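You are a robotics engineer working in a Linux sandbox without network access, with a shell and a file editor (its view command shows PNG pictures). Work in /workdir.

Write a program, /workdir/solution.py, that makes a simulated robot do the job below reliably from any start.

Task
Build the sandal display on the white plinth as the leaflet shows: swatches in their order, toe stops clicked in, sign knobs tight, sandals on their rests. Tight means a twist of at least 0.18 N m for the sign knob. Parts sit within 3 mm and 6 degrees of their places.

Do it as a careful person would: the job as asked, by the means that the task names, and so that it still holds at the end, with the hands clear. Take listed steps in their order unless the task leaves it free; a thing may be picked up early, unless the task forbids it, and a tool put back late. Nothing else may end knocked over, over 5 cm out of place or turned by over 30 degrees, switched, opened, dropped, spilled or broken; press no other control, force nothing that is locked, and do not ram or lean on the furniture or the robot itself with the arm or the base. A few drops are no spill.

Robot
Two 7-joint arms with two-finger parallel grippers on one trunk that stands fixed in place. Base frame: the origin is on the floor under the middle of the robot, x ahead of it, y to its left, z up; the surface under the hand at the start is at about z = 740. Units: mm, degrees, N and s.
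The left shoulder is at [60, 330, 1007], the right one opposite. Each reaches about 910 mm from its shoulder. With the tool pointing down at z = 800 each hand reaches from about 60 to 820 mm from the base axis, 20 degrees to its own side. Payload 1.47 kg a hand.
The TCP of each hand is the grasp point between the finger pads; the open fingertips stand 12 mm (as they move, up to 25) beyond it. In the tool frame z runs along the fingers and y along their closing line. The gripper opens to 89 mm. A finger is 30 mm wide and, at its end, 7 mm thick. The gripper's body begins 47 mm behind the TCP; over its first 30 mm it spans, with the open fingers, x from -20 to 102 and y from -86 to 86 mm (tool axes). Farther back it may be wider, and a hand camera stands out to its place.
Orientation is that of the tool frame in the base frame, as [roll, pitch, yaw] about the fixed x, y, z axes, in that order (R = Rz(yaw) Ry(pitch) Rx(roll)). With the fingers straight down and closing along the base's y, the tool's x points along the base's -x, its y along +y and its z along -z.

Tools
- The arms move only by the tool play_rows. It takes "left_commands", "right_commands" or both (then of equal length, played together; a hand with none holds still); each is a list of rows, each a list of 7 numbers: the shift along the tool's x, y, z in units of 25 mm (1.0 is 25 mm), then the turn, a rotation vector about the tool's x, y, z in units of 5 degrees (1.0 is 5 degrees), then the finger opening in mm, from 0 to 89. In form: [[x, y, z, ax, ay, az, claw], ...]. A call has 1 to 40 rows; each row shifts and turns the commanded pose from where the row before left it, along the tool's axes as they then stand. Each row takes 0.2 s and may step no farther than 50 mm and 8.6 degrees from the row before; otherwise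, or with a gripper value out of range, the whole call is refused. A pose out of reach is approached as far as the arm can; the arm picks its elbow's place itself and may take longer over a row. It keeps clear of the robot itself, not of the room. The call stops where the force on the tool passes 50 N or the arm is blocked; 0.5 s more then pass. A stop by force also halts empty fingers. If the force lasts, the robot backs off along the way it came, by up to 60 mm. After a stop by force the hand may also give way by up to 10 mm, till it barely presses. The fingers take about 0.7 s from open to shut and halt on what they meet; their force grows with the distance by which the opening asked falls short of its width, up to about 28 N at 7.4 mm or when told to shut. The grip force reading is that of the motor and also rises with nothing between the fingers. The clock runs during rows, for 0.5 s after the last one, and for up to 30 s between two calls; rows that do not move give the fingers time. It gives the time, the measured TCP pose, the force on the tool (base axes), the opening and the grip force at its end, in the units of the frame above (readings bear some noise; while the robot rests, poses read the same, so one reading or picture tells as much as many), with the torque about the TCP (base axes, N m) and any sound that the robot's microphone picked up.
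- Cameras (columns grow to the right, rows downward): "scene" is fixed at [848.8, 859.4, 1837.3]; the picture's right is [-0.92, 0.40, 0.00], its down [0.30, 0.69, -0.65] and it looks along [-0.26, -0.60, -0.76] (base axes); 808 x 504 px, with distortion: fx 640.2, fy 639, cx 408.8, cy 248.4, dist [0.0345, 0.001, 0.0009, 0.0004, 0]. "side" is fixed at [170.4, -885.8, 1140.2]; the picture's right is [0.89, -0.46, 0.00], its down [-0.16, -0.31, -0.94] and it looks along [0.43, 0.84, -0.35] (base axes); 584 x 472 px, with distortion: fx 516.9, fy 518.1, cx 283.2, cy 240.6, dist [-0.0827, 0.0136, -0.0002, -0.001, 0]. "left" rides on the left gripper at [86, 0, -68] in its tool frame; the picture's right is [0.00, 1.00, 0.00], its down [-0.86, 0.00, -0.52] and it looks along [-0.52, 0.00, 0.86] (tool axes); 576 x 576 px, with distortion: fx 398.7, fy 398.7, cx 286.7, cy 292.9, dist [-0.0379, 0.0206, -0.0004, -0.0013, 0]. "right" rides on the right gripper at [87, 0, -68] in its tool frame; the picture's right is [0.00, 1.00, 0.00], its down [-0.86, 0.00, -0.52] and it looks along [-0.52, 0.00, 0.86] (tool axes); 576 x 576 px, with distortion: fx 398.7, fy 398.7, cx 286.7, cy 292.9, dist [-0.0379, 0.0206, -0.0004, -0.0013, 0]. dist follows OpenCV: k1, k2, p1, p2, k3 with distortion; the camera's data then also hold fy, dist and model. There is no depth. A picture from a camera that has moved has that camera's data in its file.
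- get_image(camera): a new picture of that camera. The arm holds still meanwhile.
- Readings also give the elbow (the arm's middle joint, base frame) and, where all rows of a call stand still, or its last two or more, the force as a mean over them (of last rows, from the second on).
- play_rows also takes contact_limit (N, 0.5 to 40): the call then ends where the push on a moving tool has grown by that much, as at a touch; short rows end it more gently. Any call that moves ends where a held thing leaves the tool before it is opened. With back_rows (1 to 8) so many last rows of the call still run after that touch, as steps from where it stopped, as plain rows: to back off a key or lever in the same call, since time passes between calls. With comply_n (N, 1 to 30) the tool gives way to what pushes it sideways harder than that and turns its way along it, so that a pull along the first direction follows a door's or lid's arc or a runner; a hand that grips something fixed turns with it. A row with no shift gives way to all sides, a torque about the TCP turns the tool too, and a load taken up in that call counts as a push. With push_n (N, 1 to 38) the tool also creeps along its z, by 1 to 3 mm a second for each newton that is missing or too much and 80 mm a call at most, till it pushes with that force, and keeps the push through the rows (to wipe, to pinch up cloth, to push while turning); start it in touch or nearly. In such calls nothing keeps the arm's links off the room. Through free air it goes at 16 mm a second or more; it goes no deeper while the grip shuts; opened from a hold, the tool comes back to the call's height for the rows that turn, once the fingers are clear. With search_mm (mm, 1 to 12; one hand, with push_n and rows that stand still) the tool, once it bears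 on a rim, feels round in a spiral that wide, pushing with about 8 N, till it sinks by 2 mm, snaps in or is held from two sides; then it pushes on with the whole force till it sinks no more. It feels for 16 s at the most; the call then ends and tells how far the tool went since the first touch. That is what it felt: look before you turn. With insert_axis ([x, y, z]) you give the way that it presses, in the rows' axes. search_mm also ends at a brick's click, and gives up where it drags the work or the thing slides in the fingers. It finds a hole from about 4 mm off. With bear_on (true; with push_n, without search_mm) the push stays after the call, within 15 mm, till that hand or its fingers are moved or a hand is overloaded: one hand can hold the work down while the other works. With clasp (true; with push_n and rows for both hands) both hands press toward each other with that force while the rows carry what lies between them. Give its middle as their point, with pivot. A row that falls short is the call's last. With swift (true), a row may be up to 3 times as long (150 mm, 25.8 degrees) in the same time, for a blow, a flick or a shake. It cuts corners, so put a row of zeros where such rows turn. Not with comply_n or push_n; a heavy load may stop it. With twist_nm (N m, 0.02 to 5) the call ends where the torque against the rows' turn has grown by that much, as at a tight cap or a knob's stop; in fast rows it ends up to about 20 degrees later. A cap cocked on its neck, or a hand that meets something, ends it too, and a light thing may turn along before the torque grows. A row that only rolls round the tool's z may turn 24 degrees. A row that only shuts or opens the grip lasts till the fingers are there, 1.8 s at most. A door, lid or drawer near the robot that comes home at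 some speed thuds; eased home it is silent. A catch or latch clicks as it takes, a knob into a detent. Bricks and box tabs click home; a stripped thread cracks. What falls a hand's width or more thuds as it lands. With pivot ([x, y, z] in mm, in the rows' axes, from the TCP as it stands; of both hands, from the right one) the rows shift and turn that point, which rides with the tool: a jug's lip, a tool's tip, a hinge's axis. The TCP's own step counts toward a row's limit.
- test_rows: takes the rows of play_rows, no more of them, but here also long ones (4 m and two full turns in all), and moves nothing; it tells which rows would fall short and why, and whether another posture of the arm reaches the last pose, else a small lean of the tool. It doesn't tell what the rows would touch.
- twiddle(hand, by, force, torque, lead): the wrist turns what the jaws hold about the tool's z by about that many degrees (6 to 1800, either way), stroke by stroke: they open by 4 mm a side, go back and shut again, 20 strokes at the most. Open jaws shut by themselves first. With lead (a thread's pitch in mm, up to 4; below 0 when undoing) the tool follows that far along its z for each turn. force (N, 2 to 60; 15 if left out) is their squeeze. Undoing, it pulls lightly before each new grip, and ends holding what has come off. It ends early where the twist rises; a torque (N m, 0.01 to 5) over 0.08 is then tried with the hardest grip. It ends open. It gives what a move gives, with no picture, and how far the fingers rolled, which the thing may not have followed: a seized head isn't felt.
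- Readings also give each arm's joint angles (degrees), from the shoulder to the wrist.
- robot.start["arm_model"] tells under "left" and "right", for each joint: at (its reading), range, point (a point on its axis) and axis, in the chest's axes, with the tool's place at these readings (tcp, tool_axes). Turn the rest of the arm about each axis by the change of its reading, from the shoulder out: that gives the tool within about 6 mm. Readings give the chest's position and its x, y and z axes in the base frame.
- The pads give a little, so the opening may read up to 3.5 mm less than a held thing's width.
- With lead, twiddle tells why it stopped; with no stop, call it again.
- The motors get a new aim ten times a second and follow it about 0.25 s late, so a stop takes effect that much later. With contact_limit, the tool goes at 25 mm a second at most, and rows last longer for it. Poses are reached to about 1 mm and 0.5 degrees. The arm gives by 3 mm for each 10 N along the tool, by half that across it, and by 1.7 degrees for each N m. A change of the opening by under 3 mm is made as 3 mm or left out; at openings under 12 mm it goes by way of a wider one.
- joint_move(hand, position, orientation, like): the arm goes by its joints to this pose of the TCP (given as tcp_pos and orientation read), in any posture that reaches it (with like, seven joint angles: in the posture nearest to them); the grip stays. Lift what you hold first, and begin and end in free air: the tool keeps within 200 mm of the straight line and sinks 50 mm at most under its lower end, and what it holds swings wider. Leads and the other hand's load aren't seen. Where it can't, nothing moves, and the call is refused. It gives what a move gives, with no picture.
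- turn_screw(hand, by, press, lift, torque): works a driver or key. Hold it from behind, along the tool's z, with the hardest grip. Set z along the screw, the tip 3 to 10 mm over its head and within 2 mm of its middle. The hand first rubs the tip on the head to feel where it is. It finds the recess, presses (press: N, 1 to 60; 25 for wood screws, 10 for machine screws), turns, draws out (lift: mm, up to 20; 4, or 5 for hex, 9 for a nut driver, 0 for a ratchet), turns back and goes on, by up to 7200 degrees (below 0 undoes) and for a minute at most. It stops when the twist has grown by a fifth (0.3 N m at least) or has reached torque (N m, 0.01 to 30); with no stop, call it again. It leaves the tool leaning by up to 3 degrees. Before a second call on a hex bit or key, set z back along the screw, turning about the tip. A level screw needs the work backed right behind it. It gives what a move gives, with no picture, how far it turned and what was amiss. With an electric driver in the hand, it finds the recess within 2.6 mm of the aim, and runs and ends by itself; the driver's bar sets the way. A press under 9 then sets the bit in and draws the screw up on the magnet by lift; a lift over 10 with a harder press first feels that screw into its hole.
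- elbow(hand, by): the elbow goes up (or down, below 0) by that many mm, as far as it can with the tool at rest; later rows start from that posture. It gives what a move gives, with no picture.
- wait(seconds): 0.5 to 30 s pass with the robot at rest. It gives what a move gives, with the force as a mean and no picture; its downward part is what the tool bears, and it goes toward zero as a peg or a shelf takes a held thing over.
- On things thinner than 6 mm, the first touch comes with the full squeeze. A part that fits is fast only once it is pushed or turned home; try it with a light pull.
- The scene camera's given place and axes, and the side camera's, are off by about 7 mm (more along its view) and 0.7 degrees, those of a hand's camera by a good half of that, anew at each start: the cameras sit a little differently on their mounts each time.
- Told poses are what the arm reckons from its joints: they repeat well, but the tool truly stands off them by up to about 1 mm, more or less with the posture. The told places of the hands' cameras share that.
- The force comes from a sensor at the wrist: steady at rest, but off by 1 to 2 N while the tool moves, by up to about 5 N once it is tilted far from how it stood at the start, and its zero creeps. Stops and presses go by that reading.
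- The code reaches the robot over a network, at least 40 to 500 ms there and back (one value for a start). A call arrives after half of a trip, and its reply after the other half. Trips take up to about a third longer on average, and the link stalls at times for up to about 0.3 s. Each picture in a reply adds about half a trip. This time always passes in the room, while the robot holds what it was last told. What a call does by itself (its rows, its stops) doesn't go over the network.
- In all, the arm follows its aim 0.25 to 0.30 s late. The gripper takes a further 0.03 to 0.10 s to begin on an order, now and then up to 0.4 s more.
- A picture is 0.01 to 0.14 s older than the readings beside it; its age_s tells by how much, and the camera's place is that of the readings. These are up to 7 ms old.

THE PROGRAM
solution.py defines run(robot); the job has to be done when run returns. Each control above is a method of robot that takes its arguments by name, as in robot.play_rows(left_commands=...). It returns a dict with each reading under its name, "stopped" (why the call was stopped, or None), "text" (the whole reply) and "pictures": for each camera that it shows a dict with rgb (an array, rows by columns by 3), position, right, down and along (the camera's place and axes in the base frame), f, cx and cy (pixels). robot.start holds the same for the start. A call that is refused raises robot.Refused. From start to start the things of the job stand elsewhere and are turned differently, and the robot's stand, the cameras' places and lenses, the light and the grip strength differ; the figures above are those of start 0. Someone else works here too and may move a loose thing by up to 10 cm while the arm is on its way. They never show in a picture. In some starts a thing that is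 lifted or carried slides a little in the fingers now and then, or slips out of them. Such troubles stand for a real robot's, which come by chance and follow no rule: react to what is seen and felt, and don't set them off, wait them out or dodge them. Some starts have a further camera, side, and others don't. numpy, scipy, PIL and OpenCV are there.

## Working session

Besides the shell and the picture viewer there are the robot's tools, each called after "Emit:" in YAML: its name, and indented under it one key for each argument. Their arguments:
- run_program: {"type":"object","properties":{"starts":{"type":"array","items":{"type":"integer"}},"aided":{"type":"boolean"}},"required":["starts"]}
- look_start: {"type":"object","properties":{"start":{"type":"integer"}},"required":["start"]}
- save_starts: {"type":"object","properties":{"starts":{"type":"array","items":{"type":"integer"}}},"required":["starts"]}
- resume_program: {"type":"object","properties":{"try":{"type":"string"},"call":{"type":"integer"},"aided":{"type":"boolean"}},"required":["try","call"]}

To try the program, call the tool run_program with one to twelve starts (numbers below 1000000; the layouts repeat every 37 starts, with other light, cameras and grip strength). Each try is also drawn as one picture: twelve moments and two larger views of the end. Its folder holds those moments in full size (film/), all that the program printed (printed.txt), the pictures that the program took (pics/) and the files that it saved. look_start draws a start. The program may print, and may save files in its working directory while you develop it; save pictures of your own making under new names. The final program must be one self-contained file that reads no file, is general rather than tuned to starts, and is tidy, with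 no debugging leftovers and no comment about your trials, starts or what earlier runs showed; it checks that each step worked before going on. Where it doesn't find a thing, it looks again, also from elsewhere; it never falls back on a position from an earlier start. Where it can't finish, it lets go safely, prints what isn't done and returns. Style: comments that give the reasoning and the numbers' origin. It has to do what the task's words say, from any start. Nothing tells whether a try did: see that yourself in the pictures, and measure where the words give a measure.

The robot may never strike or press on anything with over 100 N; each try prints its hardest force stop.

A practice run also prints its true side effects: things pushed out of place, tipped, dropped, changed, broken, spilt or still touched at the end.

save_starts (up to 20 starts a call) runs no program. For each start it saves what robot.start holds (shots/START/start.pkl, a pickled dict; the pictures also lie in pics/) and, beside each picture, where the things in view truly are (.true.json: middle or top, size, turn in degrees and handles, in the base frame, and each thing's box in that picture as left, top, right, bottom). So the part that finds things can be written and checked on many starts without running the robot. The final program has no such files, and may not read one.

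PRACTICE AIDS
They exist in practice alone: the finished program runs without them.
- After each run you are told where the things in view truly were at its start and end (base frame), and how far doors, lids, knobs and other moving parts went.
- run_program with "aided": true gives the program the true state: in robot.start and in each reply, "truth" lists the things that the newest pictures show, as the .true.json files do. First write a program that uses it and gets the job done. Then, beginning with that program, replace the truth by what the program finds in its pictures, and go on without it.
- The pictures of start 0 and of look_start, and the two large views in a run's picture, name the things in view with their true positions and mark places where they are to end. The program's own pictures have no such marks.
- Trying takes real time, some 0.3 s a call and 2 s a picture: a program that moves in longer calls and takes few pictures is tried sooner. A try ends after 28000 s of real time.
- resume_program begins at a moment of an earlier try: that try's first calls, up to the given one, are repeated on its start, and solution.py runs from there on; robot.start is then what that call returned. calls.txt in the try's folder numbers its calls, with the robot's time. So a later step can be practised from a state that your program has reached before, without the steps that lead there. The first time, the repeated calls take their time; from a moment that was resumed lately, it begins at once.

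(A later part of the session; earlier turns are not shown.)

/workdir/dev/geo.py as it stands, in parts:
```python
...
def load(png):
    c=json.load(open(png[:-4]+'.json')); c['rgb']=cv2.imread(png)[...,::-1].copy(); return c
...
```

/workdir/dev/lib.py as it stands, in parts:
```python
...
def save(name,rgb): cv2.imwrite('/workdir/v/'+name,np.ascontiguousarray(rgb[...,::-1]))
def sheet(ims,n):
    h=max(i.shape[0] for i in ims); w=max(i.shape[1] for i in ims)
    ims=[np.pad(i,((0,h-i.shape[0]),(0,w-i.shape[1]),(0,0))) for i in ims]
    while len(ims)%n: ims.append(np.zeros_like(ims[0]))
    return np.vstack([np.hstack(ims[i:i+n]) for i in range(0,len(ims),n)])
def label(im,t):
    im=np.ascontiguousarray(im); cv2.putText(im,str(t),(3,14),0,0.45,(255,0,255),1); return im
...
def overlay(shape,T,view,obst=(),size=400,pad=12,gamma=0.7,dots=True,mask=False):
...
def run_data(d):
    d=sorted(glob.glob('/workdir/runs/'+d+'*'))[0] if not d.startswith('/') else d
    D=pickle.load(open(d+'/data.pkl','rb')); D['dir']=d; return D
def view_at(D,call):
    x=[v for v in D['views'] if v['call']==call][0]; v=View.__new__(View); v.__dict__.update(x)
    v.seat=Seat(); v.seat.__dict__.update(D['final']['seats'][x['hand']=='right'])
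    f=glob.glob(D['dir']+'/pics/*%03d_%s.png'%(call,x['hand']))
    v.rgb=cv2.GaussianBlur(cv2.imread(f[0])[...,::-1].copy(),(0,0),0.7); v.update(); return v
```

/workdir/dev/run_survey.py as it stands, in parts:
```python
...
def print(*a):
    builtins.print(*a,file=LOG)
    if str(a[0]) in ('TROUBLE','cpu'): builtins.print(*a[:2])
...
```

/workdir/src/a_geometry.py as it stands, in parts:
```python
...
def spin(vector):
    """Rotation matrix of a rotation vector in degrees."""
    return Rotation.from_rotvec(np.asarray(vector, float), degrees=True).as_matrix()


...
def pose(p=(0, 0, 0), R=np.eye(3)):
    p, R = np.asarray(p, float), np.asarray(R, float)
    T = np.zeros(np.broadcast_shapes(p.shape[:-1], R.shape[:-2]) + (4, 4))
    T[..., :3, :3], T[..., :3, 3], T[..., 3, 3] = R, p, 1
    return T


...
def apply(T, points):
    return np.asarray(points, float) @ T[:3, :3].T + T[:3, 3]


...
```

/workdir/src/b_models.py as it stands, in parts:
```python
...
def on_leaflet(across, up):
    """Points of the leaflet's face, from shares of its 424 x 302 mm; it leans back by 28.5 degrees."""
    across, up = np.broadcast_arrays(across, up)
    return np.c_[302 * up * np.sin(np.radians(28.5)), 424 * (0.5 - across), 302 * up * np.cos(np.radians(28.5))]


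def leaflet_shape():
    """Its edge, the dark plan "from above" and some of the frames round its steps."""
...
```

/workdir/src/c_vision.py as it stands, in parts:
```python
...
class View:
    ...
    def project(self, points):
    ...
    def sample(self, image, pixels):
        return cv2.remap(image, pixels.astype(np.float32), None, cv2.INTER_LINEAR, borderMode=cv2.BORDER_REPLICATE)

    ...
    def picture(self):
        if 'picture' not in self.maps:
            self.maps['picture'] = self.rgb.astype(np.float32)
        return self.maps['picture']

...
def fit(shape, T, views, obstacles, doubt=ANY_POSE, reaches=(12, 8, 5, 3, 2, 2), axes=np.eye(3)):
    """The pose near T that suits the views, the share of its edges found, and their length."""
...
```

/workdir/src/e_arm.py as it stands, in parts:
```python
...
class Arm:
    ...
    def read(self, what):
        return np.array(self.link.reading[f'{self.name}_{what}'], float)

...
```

```bash
cd /workdir; grep -v 'joints allow' runs/024_start131/log.txt | awk '$1>827' | cut -c1-220 | head -70; echo ------; for s in 126 118; do grep -v 'joints allow' runs/024_start$s/log.txt | grep -E 'leaflet|kit' | cut -c1-220; done; echo -----; grep -v 'joints allow' runs/024_start140/log.txt | tail -42 | cut -c1-260
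```

```text
 835 1452.7   stroke 640 320 0.02 [ 0.1 -0.4  0.3] [-0.1 -0.5 -2.4] False
 841 1472.5   stroke 961 320 0.02 [-0.9  0.6  0.1] [ 0.1  0.2 -3.3] False
 847 1493.8   stroke 1281 320 0.01 [ 0.5  0.5 -0.2] [-0.4  0.3 -4.2] False
 853 1513.9   stroke 1600 320 0.02 [ 0.2 -0.4 -0.2] [-0.1 -0.4 -5.1] False
 858 1529.0   stroke 1920 199 -0.02 [ 0.1 -0.1  0.2] [-0.6  0.2 -5.2] True
 859 1530.5   ease 202 0.06 [-0.3  0.   0. ]
 860 1532.1   ease 207 0.05 [-0.2  0.2  0.1]
 861 1533.7   ease 211 0.06 [-0.1  0.3  0.4]
 862 1535.2   ease 214 0.05 [0.  0.8 0.1]
 863 1536.8   ease 218 0.05 [0.  0.6 0.2]
 864 1538.3   ease 223 0.07 [ 0.6 -1.4 -0.3]
 865 1539.9   ease 226 0.08 [ 0.3 -0.2 -0.1]
 866 1541.5   ease 230 0.09 [ 0.5 -1.8  0.1]
 867 1543.1   ease 235 0.11 [-0.7 -1.8  0.3]
 868 1544.6   ease 238 0.11 [ 0.5 -2.   0. ]
 869 1546.2   ease 242 0.1 [ 0.  -0.7 -0.1]
 870 1547.8   ease 246 0.12 [-0.1 -0.7  0. ]
 871 1549.3   ease 250 0.13 [ 0.6 -1.2  0.2]
 872 1550.9   ease 254 0.15 [ 0.2 -0.6  0. ]
 873 1552.5   ease 258 0.2 [ 0.3  0.4 -0.1]
 874 1554.0   ease 262 0.19 [0.2 0.4 0.1]
 875 1555.5   ease 266 0.18 [0.1 0.6 0.3]
 876 1557.1   ease 270 0.23 [-0.3  0.2  0.3]
 877 1558.7   ease 274 0.24 [ 0.4 -1.2  0.1]
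 880 1562.7 ===== 19 left sandal
 889 1576.9 examine left sandal [('left sandal', np.float64(0.72), 1), ('left sandal', np.float64(0.7), 1)]
 889 1576.9 located left sandal (array([-14. , 223.1,  13.2]), np.float64(1.0), np.float64(-7.7), '{err [-0.3 -0.4 -0.1] tilt 1/0 yaw -8/172}')
 889 1576.9 miss left sandal 199.1 17.5 {err [-0.3 -0.4 -0.1] tilt 1/0 yaw -8/172}
 890 1576.9 plan left sandal left 2.4 grip 56 [33.   3.  28.8] 0 open 72.0 headings -15 2 way True
 894 1583.2 confirm left sandal 0.6 1465.31 [-0.3  0.5  0.2] [ 0.1  0.2 -0.1]
 896 1588.2 gripped left sandal 50.0 56 {err [-0.5  0.1  0.1] tilt 1/0 yaw -8/172}
 898 1591.1 TROUBLE the fingers did not get the left sandal
 904 1597.2 examine left sandal [('left sandal', np.float64(0.69), 1), ('left sandal', np.float64(0.29), 20)]
 904 1597.2 located left sandal (array([-14.2, 223.7,  12.9]), np.float64(0.9), np.float64(-8.8), '{err [ 0.6  0.2 -0.4] tilt 1/0 yaw -9/171}')
 904 1597.2 miss left sandal 199.8 17.8 {err [ 0.6  0.2 -0.4] tilt 1/0 yaw -9/171}
 905 1597.2 plan left sandal left 2.7 grip 56 [33.   3.  28.8] 0 open 72.0 headings -16 2 way True
 909 1604.1 confirm left sandal 0.58 1463.96 [-0.7  0.6  0.4] [0.1 0.3 0.1]
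 912 1610.2 gripped left sandal 50.0 56 {err [ 0.1  0.8 -0.1] tilt 1/0 yaw -9/171}
 914 1613.1 TROUBLE the fingers did not get the left sandal
 920 1619.2 examine left sandal [('left sandal', np.float64(0.71), 1), ('left sandal', np.float64(0.38), 16)]
 920 1619.2 located left sandal (array([-14. , 224.6,  13.1]), np.float64(0.9), np.float64(-9.6), '{err [ 0.8  0.1 -0.3] tilt 1/0 yaw -10/170}')
 920 1619.2 miss left sandal 200.5 18.2 {err [ 0.8  0.1 -0.3] tilt 1/0 yaw -10/170}
 921 1619.2 plan left sandal left 2.7 grip 56 [33.   3.  28.8] 0 open 72.0 headings -17 2 way True
 925 1626.0 confirm left sandal 0.59 1464.9 [-0.8  0.5  0.3] [0.1 0.3 0. ]
 928 1631.8 gripped left sandal 50.0 56 {err [0.1 0.5 0. ] tilt 1/0 yaw -10/170}
 930 1634.7 TROUBLE the fingers did not get the left sandal
 936 1640.8 examine left sandal [('left sandal', np.float64(0.74), 1), ('left sandal', np.float64(0.72), 1)]
 936 1640.8 located left sandal (array([-14.1, 224.6,  13.1]), np.float64(1.1), np.float64(-10.2), '{err [-0.3 -0.8 -0.3] tilt 1/0 yaw -10/170}')
 936 1640.8 miss left sandal 200.5 18.6 {err [-0.3 -0.8 -0.3] tilt 1/0 yaw -10/170}
 937 1640.8 plan left sandal left 2.5 grip 56 [33.   3.  28.8] 0 open 72.0 headings -15 2 way True
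 941 1647.5 confirm left sandal 0.58 1456.61 [-0.6  0.4  0.3] [-0.2  0.4  0. ]
 944 1653.5 gripped left sandal 50.0 56 {err [-0.7 -0.3  0. ] tilt 1/0 yaw -10/170}
 946 1657.3 TROUBLE the fingers did not get the left sandal
 952 1663.5 examine left sandal [('left sandal', np.float64(0.74), 1), ('left sandal', np.float64(0.72), 1)]
 952 1663.5 located left sandal (array([-14.3, 226.1,  13. ]), np.float64(1.1), np.float64(-11.1), '{err [ 0.5 -0.2 -0.3] tilt 1/0 yaw -11/169}')
 952 1663.5 miss left sandal 201.9 19.1 {err [ 0.5 -0.2 -0.3] tilt 1/0 yaw -11/169}
 953 1663.5 plan left sandal left 2.5 grip 56 [33.   3.  28.8] 0 open 72.0 headings -16 2 way True
 957 1669.9 confirm left sandal 0.59 1473.67 [-0.6  0.1  0.3] [-0.2  0.3 -0.1]
 960 1675.7 gripped left sandal 50.0 56 {err [ 0.  -0.1 -0. ] tilt 1/0 yaw -11/169}
 962 1678.5 TROUBLE the fingers did not get the left sandal
 962 1678.5 Traceback (most recent call last):
  File "solution.py", line 2323, in run
    work()
    ~~~~^^
  File "solution.py", line 2251, in set_sandal
    self.bring(self.sandals[side], Place(on_slope[None], base=self.rests[side]))
    ~~~~~~~~~~^^^^^^^^^^^^^^^^^^^^^^^^^^^^^^^^^^^^^^^^^^^^^^^^^^^^^^^^^^^^^^^^^^
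  File "solution.py", line 1959, in bring
    self.pick(errand)
    ~~~~~~~~~^^^^^^^^
------
   0    0.0 ===== 0 finding the plinth and the parts, and reading the leaflet
  74  124.0 kit [544.7 -54.8 764.6] [-0.  0.  0.] [np.float64(764.5), np.float64(764.7742857142857)] [array([0.4, 1.1, 0.1]), array([-0.4, -1.1, -0.1])]
  78  161.1 leaflet [264.   19.1 -23.1] -0.51 0.71 [0.1 0.3 0.2 1.  0. ] [0 1 2 3 4]
  81  165.0 leaflet [263.5  19.4 -22.6] -0.53 0.71 [1.  0.2 0.  0.  0. ] [3 1 2 0 4]
  88  181.7 leaflet [263.4  19.4 -22.2] -0.59 0.65 [1.  0.2 0.1 0.  0. ] [3 1 2 0 4]
    self.order = self.read_leaflet(COLOURS)
  File "solution.py", line 1524, in read_leaflet
    raise Trouble('the leaflet could not be read')
<run_path>.Trouble: the leaflet could not be read
   0    0.0 ===== 0 finding the plinth and the parts, and reading the leaflet
  84  112.6 kit [494.8  45.6 765.3] [ 0.  -0.  -0.1] [np.float64(765.064), np.float64(765.7742857142857)] [array([-0.9,  0.2,  0.4]), array([ 0.9, -0.3, -0.4])]
  88  148.1 leaflet [249.1  29.9 -24.2] 6.13 0.63 [0.  0.2 0.2 1.  0. ] [0 1 2 3 4]
  91  150.9 leaflet [247.8  30.1 -22.5] 6.2 0.66 [1. 0. 0. 0. 0.] [3 1 2 0 4]
  98  166.0 leaflet [249.4  30.  -24.5] 6.11 0.61 [0.5 0.7 0.2 1.  0. ] [0 1 2 3 4]
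    self.order = self.read_leaflet(COLOURS)
  File "solution.py", line 1524, in read_leaflet
    raise Trouble('the leaflet could not be read')
<run_path>.Trouble: the leaflet could not be read
-----
 592  978.1 confirm right sign pole 0.59 197.75 [ 1.1  2.3 -0.4] [0.4 0.1 0.4]
 592  978.1 miss right sign pole 2.1 0.6 {err [ 0.5  0.8 -0. ] tilt 0/0 yaw 90/90}
 592  978.1 ===== 16 sign
 600  991.4 examine sign [('sign', np.float64(0.87), 0), ('sign', np.float64(0.85), 0), ('sign', np.float64(0.6), 1)]
 600  991.4 doubles [1022.  593.]
 600  991.4 located sign (array([155.7, 305.3,  10.7]), np.float64(0.1), np.float64(-0.4), '{err [ 0.4 -0.6 -1.4] tilt 0/0 yaw -0/-90}')
 600  991.4 miss sign 341.3 0.1 {err [ 0.4 -0.6 -1.4] tilt 0/0 yaw -0/-90}
 601  991.4 plan sign left 3.4 grip 14 [ 0.  40.6 58. ] 38 open 30.0 headings 62 69 way True
 604  996.4 confirm sign 0.73 937.48 [-0.8  0.8  0.1] [ 0.6 -0.4  0.1]
 610 1005.7 gripped sign 14.1 14 {err [-0.5 -0.1 -1.3] tilt 1/0 yaw -0/-90}
 614 1011.6 in hand sign 0.31 447 [-0.2  0.1  0.3] [ 0.1 -4.   0.1] {err [ 0.3 -0.2 -1.2] tilt 0/0 yaw -0/-90} {err [ 0.3 -0.5 -1.3] tilt 4/0 yaw -1/-90}
 619 1019.7   touch 64.9 of 70.5 [-0.3  0.3 -0.9]
 620 1023.9   seated -0.2 [-0.1  0.4 -0.2] [-0.6  0.5  3.4]
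 623 1027.2 confirm sign 0.78 945.9 [0.3 1.  0. ] [ 0.4 -0.3 -0.2]
 623 1027.2 miss sign 0.8 0.6 {err [ 0.1  0.1 -0.6] tilt 1/0 yaw -1/-90}
 623 1027.2 ===== 17 left sign knob
 630 1037.1 examine left sign knob [('left sign knob', np.float64(0.66), 3), ('black swatch', np.float64(0.48), 9), ('left sign knob', np.float64(0.63), 3)]
 630 1037.1 located left sign knob (array([-95.6, 409.4,  -6.4]), np.float64(2.9), np.float64(-2.2), '')
 630 1037.1 miss left sign knob 430.4 2.6 
 631 1037.1 plan left sign knob left 1.5 grip 26.8 [ 6.5  0.  37.4] 15 open 42.8 headings 116 115 way True
 634 1042.9 confirm left sign knob 0.6 267.36 [-0.  -0.2 -0. ] [-0.1 -0.1  0.5]
 637 1048.7 gripped left sign knob 27.4 26.8 
 641 1054.0 in hand left sign knob 0.69 283 [-1.7  0.1  2.5] [ 0.  -3.1 -0. ]  
 641 1054.0 confirm sign 0.68 719.88 [ 0.3 -0.  -0. ] [-0.  -0.4  0.1]
 646 1061.3   touch 2.4 of 8.5 [-0.1  0.4 -0.7]
 647 1062.8   seated -2.9 [-0.1  0.  -2.9] [-0.2  0.6  0.6]
 650 1065.7 confirm left sign knob 0.69 258.17 [-1.3  1.4 -0.9] [ 0.5  0.4 -1.1]
 650 1065.7 miss left sign knob 2.0 0.6 
 650 1065.7 Traceback (most recent call last):
  File "solution.py", line 2323, in run
    work()
    ~~~~^^
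  File "solution.py", line 2179, in set_knob
    self.tighten(part)
    ~~~~~~~~~~~~^^^^^^
  File "solution.py", line 2206, in tighten
    arm, start, stroke = self.stroke_for(part)
                         ~~~~~~~~~~~~~~~^^^^^^
  File "solution.py", line 2202, in stroke_for
    raise Trouble(f'no hand can turn the {part.name}')
<run_path>.Trouble: no hand can turn the left sign knob
```

```bash
cd /workdir; cat runs/024_start131/printed.txt | head -20; ls runs/024_start131; cat dev/lib.py; cat dev/shows.py; cat dev/mock.py
```

```text
FAILED at 19 left sandal: Trouble('the fingers did not get the left sandal') cpu 110 t 1678 calls 962
calls.txt
data.pkl
film
film.png
log.txt
pics
printed.txt
solution.py
"the program's modules, for offline tests"
import glob,json,pickle,sys,os
for f in sorted(glob.glob('/workdir/src/[a-y]_*.py')): exec(compile(open(f).read(),f,'exec'))
np.set_printoptions(suppress=True,precision=2,linewidth=200)
def save(name,rgb): cv2.imwrite('/workdir/v/'+name,np.ascontiguousarray(rgb[...,::-1]))
def sheet(ims,n):
    h=max(i.shape[0] for i in ims); w=max(i.shape[1] for i in ims)
    ims=[np.pad(i,((0,h-i.shape[0]),(0,w-i.shape[1]),(0,0))) for i in ims]
    while len(ims)%n: ims.append(np.zeros_like(ims[0]))
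    return np.vstack([np.hstack(ims[i:i+n]) for i in range(0,len(ims),n)])
def label(im,t):
    im=np.ascontiguousarray(im); cv2.putText(im,str(t),(3,14),0,0.45,(255,0,255),1); return im
def old_view(png,opening=89,seat=None):
    c=json.load(open(png[:-4]+'.json')); c['rgb']=cv2.imread(png)[...,::-1].copy()
    cam=pose(c['position'],np.array([c['right'],c['down'],c['along']]).T)
    return View(c,cam@inverse(CAMERA),opening,seat or Seat())
def overlay(shape,T,view,obst=(),size=400,pad=12,gamma=0.7,dots=True,mask=False):
    "crop round the model with its visible edge points"
    m=Match(shape,T,view,grown(obst,-0.8) if len(obst) else obst,2)
    uv=view.project(apply(T,shape.vertices)); c=(uv.min(0)+uv.max(0))/2; r=min(np.ptp(uv,axis=0).max()/2+pad,300); s=size/(2*r)
    M=np.array([[s,0,size/2-s*c[0]],[0,s,size/2-s*c[1]]])
    im=((view.rgb/255.)**gamma*255).astype(np.uint8)
    if mask: im=im//(2-view.open[...,None])
    im=cv2.warpAffine(im,M,(size,size),flags=cv2.INTER_CUBIC)
    if dots:
      for p,st,o in zip(m.pixels,m.strength,m.offset):
        q=(M[:,:2]@p+M[:,2]); good=st*np.exp(-.5*(o/1.2)**2)>0.35
        cv2.circle(im,(int(q[0]*8),int(q[1]*8)),9,(0,255,0) if good else (255,0,255),-1,cv2.LINE_AA,3)
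    return im
def load_run(d):
    D=pickle.load(open(d+'/data.pkl','rb')); seats={}; V=[]
    for x in D['views']:
        v=View.__new__(View); v.__dict__.update(x)
        s=seats.setdefault(x['hand'],Seat()); s.__dict__.update(x['seat']); v.seat=s; v.update(); V.append(v)
    T={}
    for v in V:
        for t in v.truth or []: T.setdefault((t['name'],tuple(np.round(np.array(t['centre'])/8))),t)
    return D['kit'],V,list(T.values())
RUNS=sorted(glob.glob('/workdir/runs/021_*')+glob.glob('/workdir/runs/023_*'))
def crop(v,p,r,size=250,g=.55,text=''):
    p=np.asarray(p,float); c=v.project(p[None])[0]; rr=r*v.focal[0]/np.linalg.norm(p-v.eye); s=size/2/rr
    im=cv2.warpAffine(((v.rgb/255.)**g*255).astype(np.uint8),np.array([[s,0,size/2-s*c[0]],[0,s,size/2-s*c[1]]]),(size,size),flags=cv2.INTER_CUBIC)
    return label(im,'%s d%.0f el%.0f'%(text,np.linalg.norm(p-v.eye),90-angle(v.eye-p,Z)))
def nearest(V,p,n=3): return sorted([v for v in V if v.shows(np.asarray(p,float)[None])[0]],key=lambda v:np.linalg.norm(v.eye-p))[:n]

def log(*a): pass
def trace(*a): pass
def keep(*a): pass
def show(*a): pass
def truth_error(*a): return ''
def run_data(d):
    d=sorted(glob.glob('/workdir/runs/'+d+'*'))[0] if not d.startswith('/') else d
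    D=pickle.load(open(d+'/data.pkl','rb')); D['dir']=d; return D
def view_at(D,call):
    x=[v for v in D['views'] if v['call']==call][0]; v=View.__new__(View); v.__dict__.update(x)
    v.seat=Seat(); v.seat.__dict__.update(D['final']['seats'][x['hand']=='right'])
    f=glob.glob(D['dir']+'/pics/*%03d_%s.png'%(call,x['hand']))
    v.rgb=cv2.GaussianBlur(cv2.imread(f[0])[...,::-1].copy(),(0,0),0.7); v.update(); return v
"shows.py run [from [to [filter]]] -> v/s.png"
import sys,glob,pickle,cv2,numpy as np
d=sorted(glob.glob('/workdir/runs/'+sys.argv[1]+'*')); a=int(sys.argv[2]) if len(sys.argv)>2 else 0; b=int(sys.argv[3]) if len(sys.argv)>3 else 10**9; f=sys.argv[4] if len(sys.argv)>4 else ''
ims=[]
for x in d:
    if '_start' in sys.argv[1] and not x.endswith(sys.argv[1]): continue
    ims+=[cv2.imdecode(np.frombuffer(j,np.uint8),1) for c,n,t,j in pickle.load(open(x+'/data.pkl','rb'))['shows'] if a<=c<=b and all(w in n+' '+t for w in f.split())]
print(len(ims)); ims=ims[:30]; n=6 if len(ims)>15 else 5 if len(ims)>4 else len(ims)
while len(ims)%n: ims.append(np.zeros_like(ims[0]))
cv2.imwrite('/workdir/v/s.png',np.vstack([np.hstack(ims[i:i+n]) for i in range(0,len(ims),n)]))
"kinematic mock: runs the planner over the saved layouts without the simulator"
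exec(open('/workdir/dev/lib.py').read())
import time,traceback
VERB=os.environ.get('V')
def log(*a):
    if VERB or a[0] in ('TROUBLE','stroke','  click poses'): print('   ',*a)
class Refused(Exception): pass
class Fake:
    Refused=Refused
    def __init__(s,n):
        s.start=pickle.load(open(f'/workdir/shots/{n}/start.pkl','rb')); s.r=dict(s.start); s.t=0; s.calls=0
    def setup(s,b): s.arms={a.name:a for a in b.arms}; s.T={a.name:a.told() for a in b.arms}; s.b=b
    def walk(s,h,rows):
        T=s.T[h]; out=[]
        for r in rows:
            T=T@pose(np.array(r[:3])*25,spin(np.array(r[3:6])*5)); out.append(T)
        return np.array(out)
    def test_rows(s,**k):
        (key,rows),=k.items(); h=key.split('_')[0]; s.calls+=1
        if len(rows)>40: raise Refused('long')
        P=Posture(s.arms[h].shoulder,s.walk(h,rows))
        return dict(text='ok' if np.isfinite(P.strain()).all() else 'fall short')
    def play_rows(s,**k):
        s.calls+=1; n=0; s.r['text']=''; s.r['stopped']=None
        if len([h for h in s.T if h+'_commands' in k])==2:
            assert len(k['left_commands'])==len(k['right_commands']); s.r['text']='heard: snap'
        for h in s.T:
            rows=k.get(h+'_commands')
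            if rows is None: continue
            R=np.array(rows); f=3 if k.get('swift') else 1
            assert 1<=len(rows)<=40 and np.linalg.norm(R[:,:3],axis=1).max()<=2*f and np.linalg.norm(R[:,3:6],axis=1).max()<=1.72*f,(R,)
            T=s.T[h]=s.walk(h,rows)[-1]; a=s.arms[h]; P=Posture(a.shoulder,T[None]); n=len(rows)
            j=list(s.r[h+'_joint angles']); j[6]=P.roll[0]*a.roll_sign
            s.r.update({h+'_tcp_pos':T[:3,3].tolist(),h+'_orientation':Rotation.from_matrix(T[:3,:3]).as_euler('xyz',degrees=True).tolist(),h+'_joint angles':j,h+'_elbow':P.elbow[0].tolist(),h+'_gripper_width':rows[-1][6] or (a.span if a.part else 26.8 if s.knob else 0)})
        s.t+=0.2*n+0.8; return dict(s.r)
    def elbow(s,**k): return dict(s.r)
    knob=False
Arm.holds=lambda s:True
Bench.snap=lambda s,a:type('V',(),dict(others=np.zeros((0,5,3)),tool=a.tool(),camera=a.tool()@CAMERA))()
Bench.confirm=lambda s,*a:True
Porter.check_hold=lambda s,*a:None
def _loc(s,p): v=[]; s.close_look(p,v); s.close_look(p,v); p.sure=True
Bench.locate=_loc
def _t(s,p):
    a,T,st=s.stroke_for(p); p.pose=shifted(p.pose,Z*-6)
Builder.tighten=_t
def layout(n,f,b):
    T={}
    for x in glob.glob(f'/workdir/shots/{n}/pics/*.true.json'):
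        for t in json.load(open(x))['things']: T[(t['name'],tuple(t['centre']))]=t
    T=list(T.values()); sp=[t for t in T if t['name']=='sign pole' and t['centre'][1]>0][0]
    b.kit=pose((sp['centre'][0]-75,sp['centre'][1]-410,765)); b.unseen=b.unseen[:0]
    b.leaflet=grown(moved(leaflet_shape().boxes,pose((240,48,-25))),5)
    b.ticket.pose=b.kit@pose((-143.3,407,-13),spin(Y*3))
    for side in SIDES:
        b.posts[side].pose=b.kit@pose((20,side*RACK_Y,-14)); b.poles[side].pose=b.kit@pose((75,side*RACK_Y,-14)); b.stops[side].pose=b.kit@pose((-35,side*RACK_Y,6))
        b.rests[side].pose=b.kit@pose((-9.5,side*325,-3.4),spin(Y*-3)); b.knobs[side].pose=b.kit@pose((-190,side*350,-25))
    for p in b.parts: p.sure=p.pose is not None
    def put(p,t,yaw,tilt=np.eye(3)): p.pose=levelled(pose(t['centre'],tilt@spin(Z*yaw))@pose(-p.shape.middle),p)
    for t in T:
        k=apply(inverse(b.kit),t['centre']); out=X*np.sign(k[0]) if abs(k[0]-10)-179>abs(k[1])-439 else Y*np.sign(k[1])
        if 'swatch' in t['name']:
            p=b.swatches[t['name'].split()[0]]; put(p,t,0,spin(np.cross(Z,out)*t['tilt']))
            low=apply(p.pose,p.shape.vertices)[:,2].min(); p.pose[2,3]+=max(0,740-low)
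        if 'holder' in t['name']:
            b.holder.pose=pose(t['centre'],spin(Z*(t['yaw']+90))@spin(Y*t['tilt']))@pose(-b.holder.shape.middle)
        if 'sandal' in t['name']: put(b.sandals[int(np.sign(k[1]))],t,t['yaw']+180)
        if t['name']=='display sign': b.sign.pose=pose(t['centre'],spin(Z*(t['yaw']+90))@spin(Y*t['tilt']))@pose(-b.sign.shape.middle)
    for k,p in enumerate(b.parts):
        if p.pose is None: print('   unseen',p.name); p.pose=b.kit@pose((120+3*k,-200-9*k,-16))
for n in map(int,sys.argv[1:]):
    f=Fake(n); b=Builder(f); f.setup(b); layout(n,f,b); t0=time.time(); picks=[]
    pk=b.pick
    def pick(e): picks.append(e.part.name.split()[-2][:2]+e.part.name.split()[-1][:2]+e.arm.name[0].upper() if ' ' in e.part.name else e.part.name[:3]); pk(e)
    b.pick=pick
    for words,work in b.steps()[1:]:
        try: work()
        except Trouble as e: print('   FAILED',words,e)
    print(n,b.kit[:2,3],'cpu %.0f t %.0f calls %d'%(time.time()-t0,f.t,f.calls),len(picks),' '.join(picks),flush=True)
```

```bash
cd /workdir; cat > /tmp/a.py <<'E'
exec(open('/workdir/dev/lib.py').read())
ims=[]
for d,calls in (('024_start126',(78,81,88)),('024_start118',(88,91,98))):
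    D=run_data(d); kit=D['final']['kit']
    for c in calls:
        v=view_at(D,c)
        T=kit@pose((264,19.3,-23),spin(Z*-0.5)) if '126' in d else kit@pose((249,30,-24),spin(Z*6.1))
        T,share,_=fit(leaflet_shape(),T,[v],(),(9,9,2,1,2,5),(6,4,3,2,2))
        im=overlay(leaflet_shape(),T,v,size=620)
        ims.append(label(im,'%s %d %.2f'%(d,c,share)))
save('a.png',sheet(ims,3))
E
python /tmp/a.py
```

```text
Traceback (most recent call last):
  File "/tmp/a.py", line 6, in <module>
    v=view_at(D,c)
  File "<string>", line 58, in view_at
IndexError: list index out of range
```

View /workdir/v/a.png

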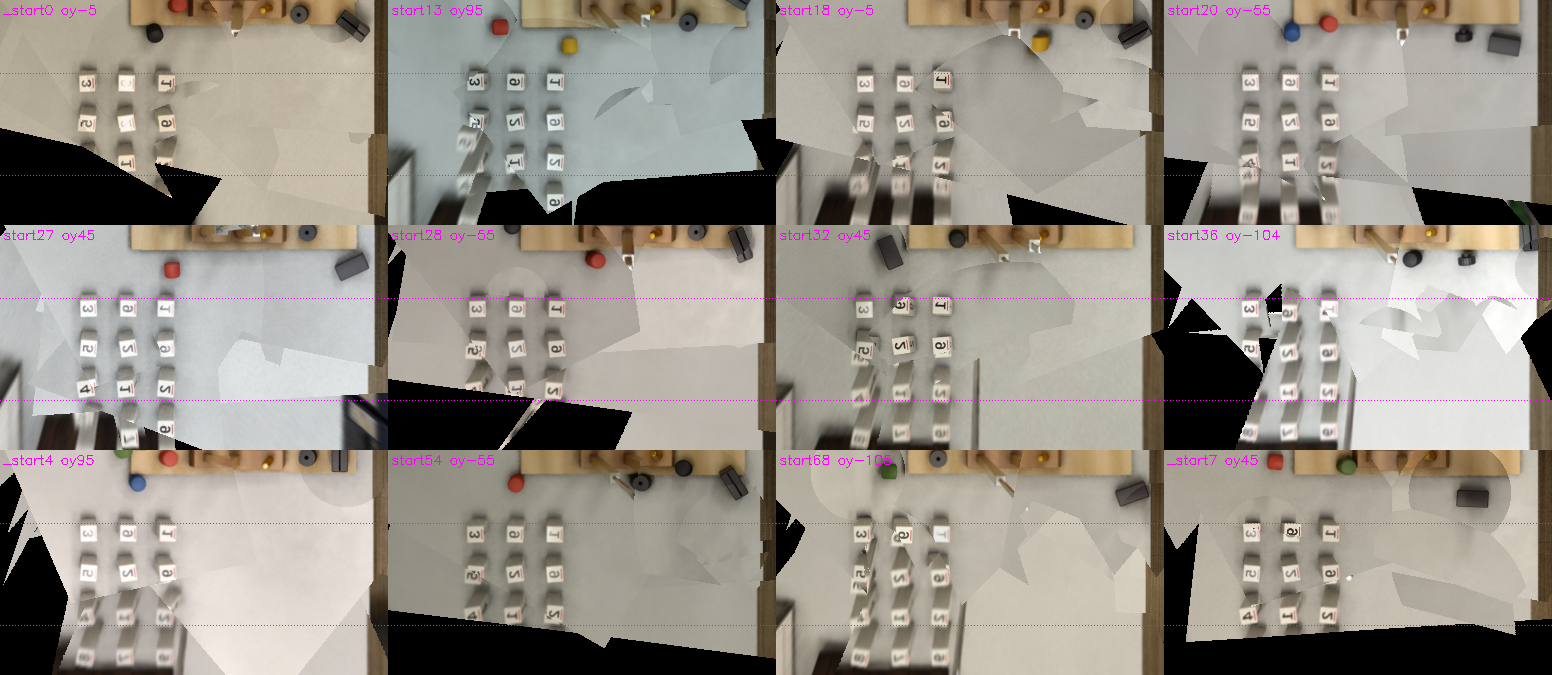

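```bash
cd /workdir; ls runs/024_start126/pics | head -70 | tr '\n' ' '; echo; ls runs/024_start131/pics | wc -l; ls runs/024_start131/pics | tail -8;  python - <<'E'
import pickle
D=pickle.load(open('/workdir/runs/024_start126/data.pkl','rb'))
print([(v['call'],v['hand']) for v in D['views']])
D=pickle.load(open('/workdir/runs/024_start131/data.pkl','rb'))
print(len(D['views']),[(v['call'],v['hand']) for v in D['views']][-5:])
E
head -30 runs/024_start126/calls.txt; tail -3 runs/024_start131/calls.txt
```

```text
000_left.json 000_left.png 000_right.json 000_right.png 000_scene.json 000_scene.png 000_side.json 000_side.png 007_left.json 007_left.png 011_left.json 011_left.png 015_left.json 015_left.png 019_left.json 019_left.png 022_left.json 022_left.png 033_left.json 033_left.png 040_left.json 040_left.png 044_left.json 044_left.png 048_left.json 048_left.png 054_right.json 054_right.png 058_right.json 058_right.png 062_right.json 062_right.png 066_right.json 066_right.png 069_right.json 069_right.png 081_right.json 081_right.png 086_right.json 086_right.png 090_right.json 090_right.png 093_right.json 093_right.png 098_right.json 098_right.png 102_right.json 102_right.png 110_left.json 110_left.png 
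258
980_left.json
980_left.png
985_left.json
985_left.png
993_left.json
993_left.png
996_left.json
996_left.png
[(6, 'left'), (9, 'left'), (12, 'left'), (15, 'left'), (18, 'left'), (26, 'left'), (32, 'left'), (35, 'left'), (38, 'left'), (43, 'right'), (46, 'right'), (49, 'right'), (52, 'right'), (55, 'right'), (64, 'right'), (68, 'right'), (71, 'right'), (74, 'right'), (78, 'right'), (81, 'right'), (88, 'left')]
125 [(936, 'left'), (941, 'left'), (949, 'left'), (952, 'left'), (957, 'left')]
1 1.4 s test_rows
2 5.3 s play_rows
3 7.2 s elbow
4 7.6 s test_rows
5 9.7 s play_rows
6 10.1 s get_image
7 10.7 s test_rows
8 14.4 s play_rows
9 14.8 s get_image
10 15.4 s test_rows
11 19.2 s play_rows
12 19.6 s get_image
13 20.4 s test_rows
14 24.7 s play_rows
15 25.1 s get_image
16 25.8 s test_rows
17 29.5 s play_rows
18 29.9 s get_image
19 30.9 s test_rows
20 33.4 s play_rows
21 34.9 s play_rows
22 37.5 s play_rows
23 39.0 s play_rows
24 39.4 s test_rows
25 43.3 s play_rows
26 43.7 s get_image
27 44.3 s test_rows
28 47.8 s play_rows
29 49.2 s elbow
30 52.5 s play_rows
960 1675.7 s play_rows
961 1677.0 s play_rows
962 1678.5 s play_rows
```

```bash
cd /workdir; python - <<'E'
s=open('dev/lib.py').read()
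s=s.replace("""    f=glob.glob(D['dir']+'/pics/*%03d_%s.png'%(call,x['hand']))
    v.rgb=cv2.GaussianBlur(cv2.imread(f[0])""","""    f=sorted([p for p in glob.glob(D['dir']+'/pics/*.png') if not os.path.basename(p).startswith('000')],key=lambda p:int(os.path.basename(p).split('_')[0]))
    f=f[len(f)-len(D['views']):][[u['call'] for u in D['views']].index(call)]; assert x['hand'] in f
    v.rgb=cv2.GaussianBlur(cv2.imread(f)""")
open('dev/lib.py','w').write(s)
E
python /tmp/a.py
```

```text
(no output)
```

View /workdir/v/a.png

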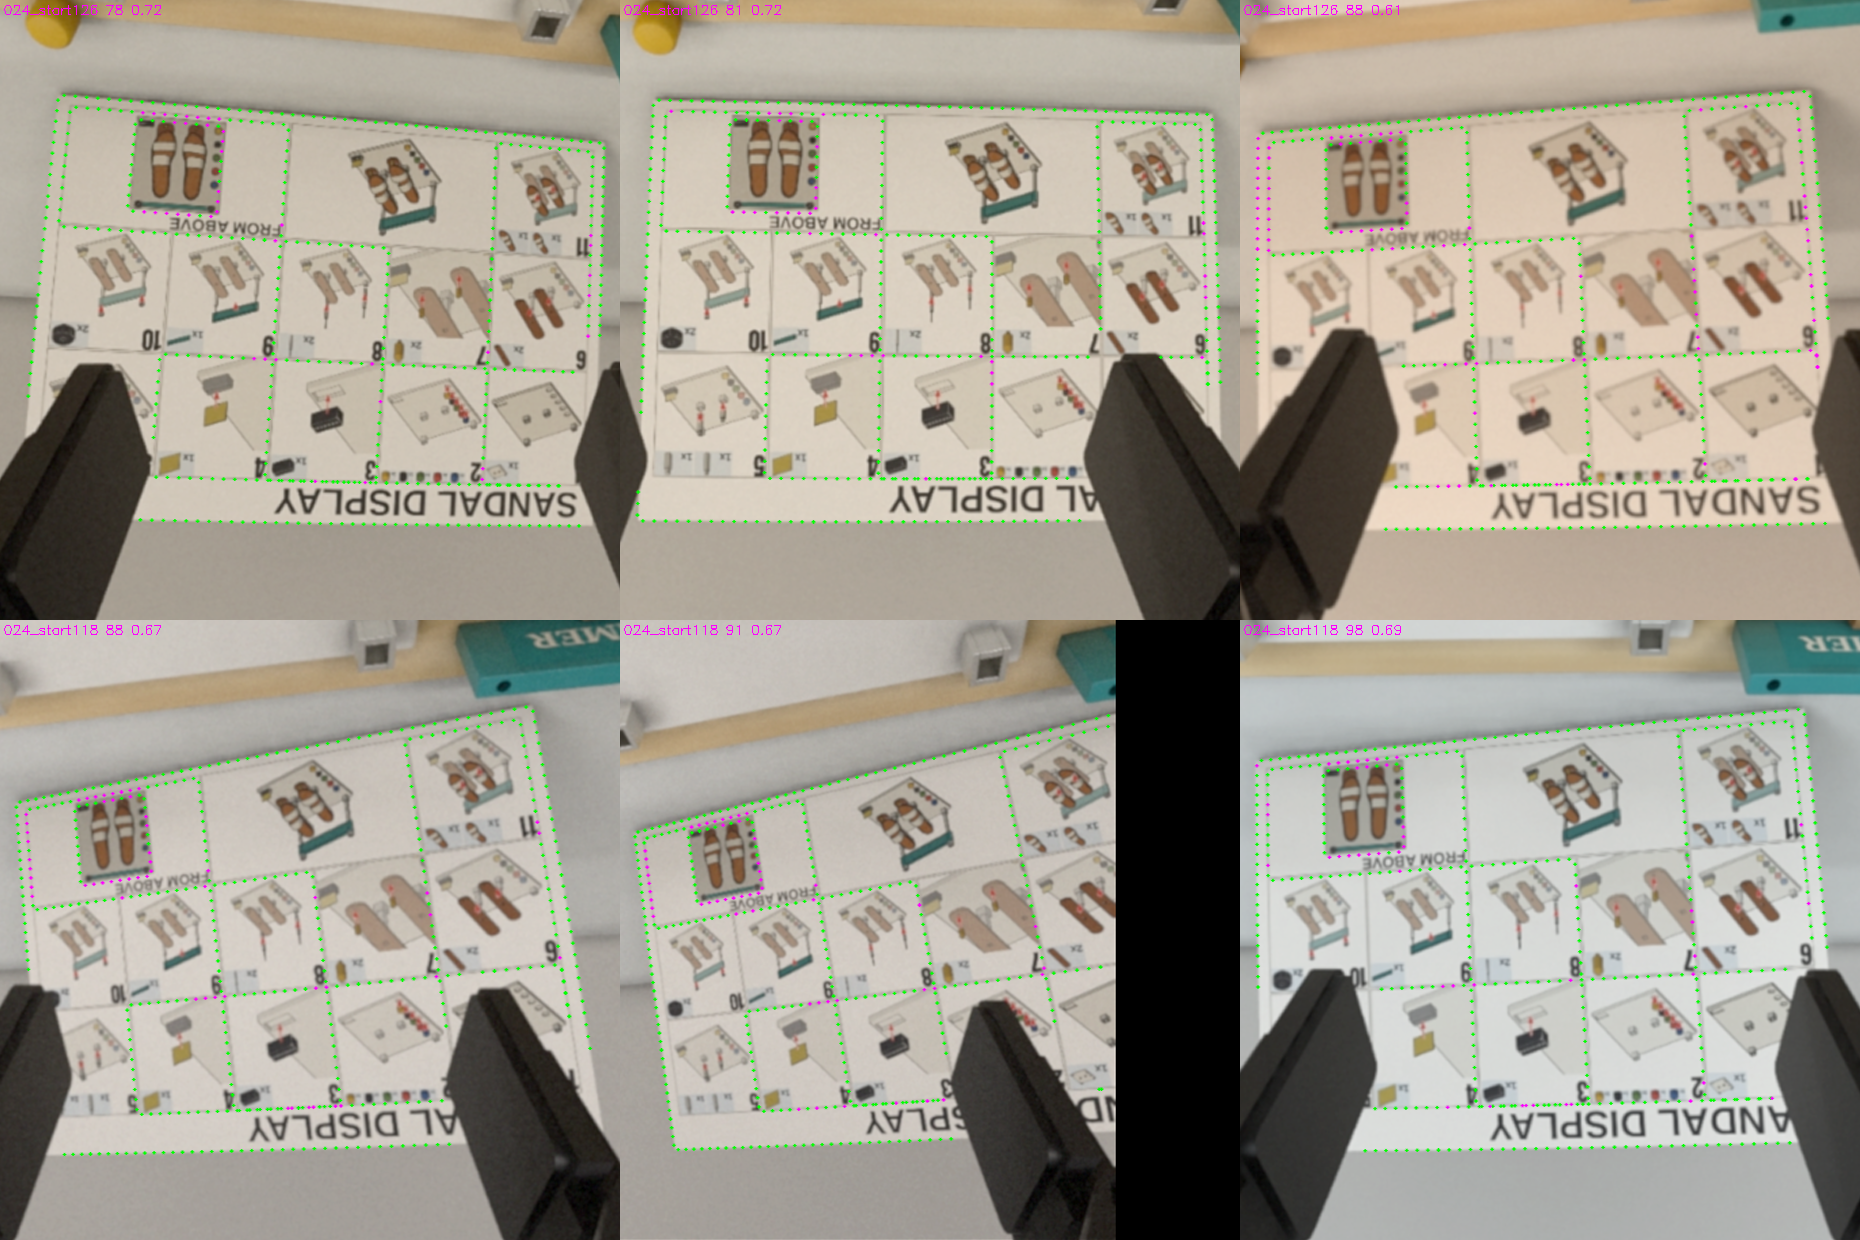

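```bash
cd /workdir; cat > /tmp/a.py <<'E'
exec(open('/workdir/dev/lib.py').read())
ims=[]; acc=[]
for d,calls in (('024_start126',(78,81,88)),('024_start118',(88,91,98))):
    D=run_data(d); kit=D['final']['kit']
    for c in calls:
        v=view_at(D,c)
        T=kit@pose((264,19.3,-23),spin(Z*-0.5)) if '126' in d else kit@pose((249,30,-24),spin(Z*6.1))
        T,share,_=fit(leaflet_shape(),T,[v],(),(9,9,2,1,2,5),(6,4,3,2,2))
        a,u=np.meshgrid(np.arange(0.70,0.89,0.0005),np.arange(0.29,0.03,-0.0005))
        P=apply(T,on_leaflet(a.ravel(),u.ravel())).reshape(*a.shape,3)
        im=v.sample(v.picture(),v.project(P))/v.seat.white
        im=im/np.percentile(im,95)*240; acc.append(im)
        ims.append(label(np.clip(im,0,255).astype(np.uint8),'%s %d %.2f'%(d,c,share)))
m=np.clip(np.mean(acc,0),0,255).astype(np.uint8); ims.append(m)
save('a.png',sheet(ims,4))
g=m.astype(float).mean(2)
row=g[250:300].mean(0); gx=np.abs(np.gradient(row)); print('x edges',[(round(0.70+0.0005*i,4)) for i in (np.argmax(gx[:50]),300+np.argmax(gx[300:]))])
col=g[:,170:190].mean(1); gy=np.abs(np.gradient(col)); print('y edges',[(round(0.29-0.0005*i,4)) for i in (np.argmax(gy[:55]),450+np.argmax(gy[450:]))])
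sat=np.linalg.norm(m.astype(float)-m[250,180].astype(float),axis=2)
s=cv2.GaussianBlur(sat,(0,0),5)[:,45:85]
for k in range(7):
    i,j=np.unravel_index(s.argmax(),s.shape); print(round(0.70+0.0005*(j+45),4),round(0.29-0.0005*i,4),m[i,j+45]); s[max(i-30,0):i+30]=0
E
python /tmp/a.py
```

```text
x edges [np.float64(0.7095), np.float64(0.865)]
y edges [np.float64(0.265), np.float64(0.0335)]
0.7225 0.0915 [46 42 37]
0.725 0.2535 [62 60 56]
0.7225 0.1935 [51 60 81]
0.7225 0.125 [67 79 50]
0.7225 0.1595 [120  57  48]
0.734 0.275 [245 242 240]
0.7225 0.056 [134 105  54]
```

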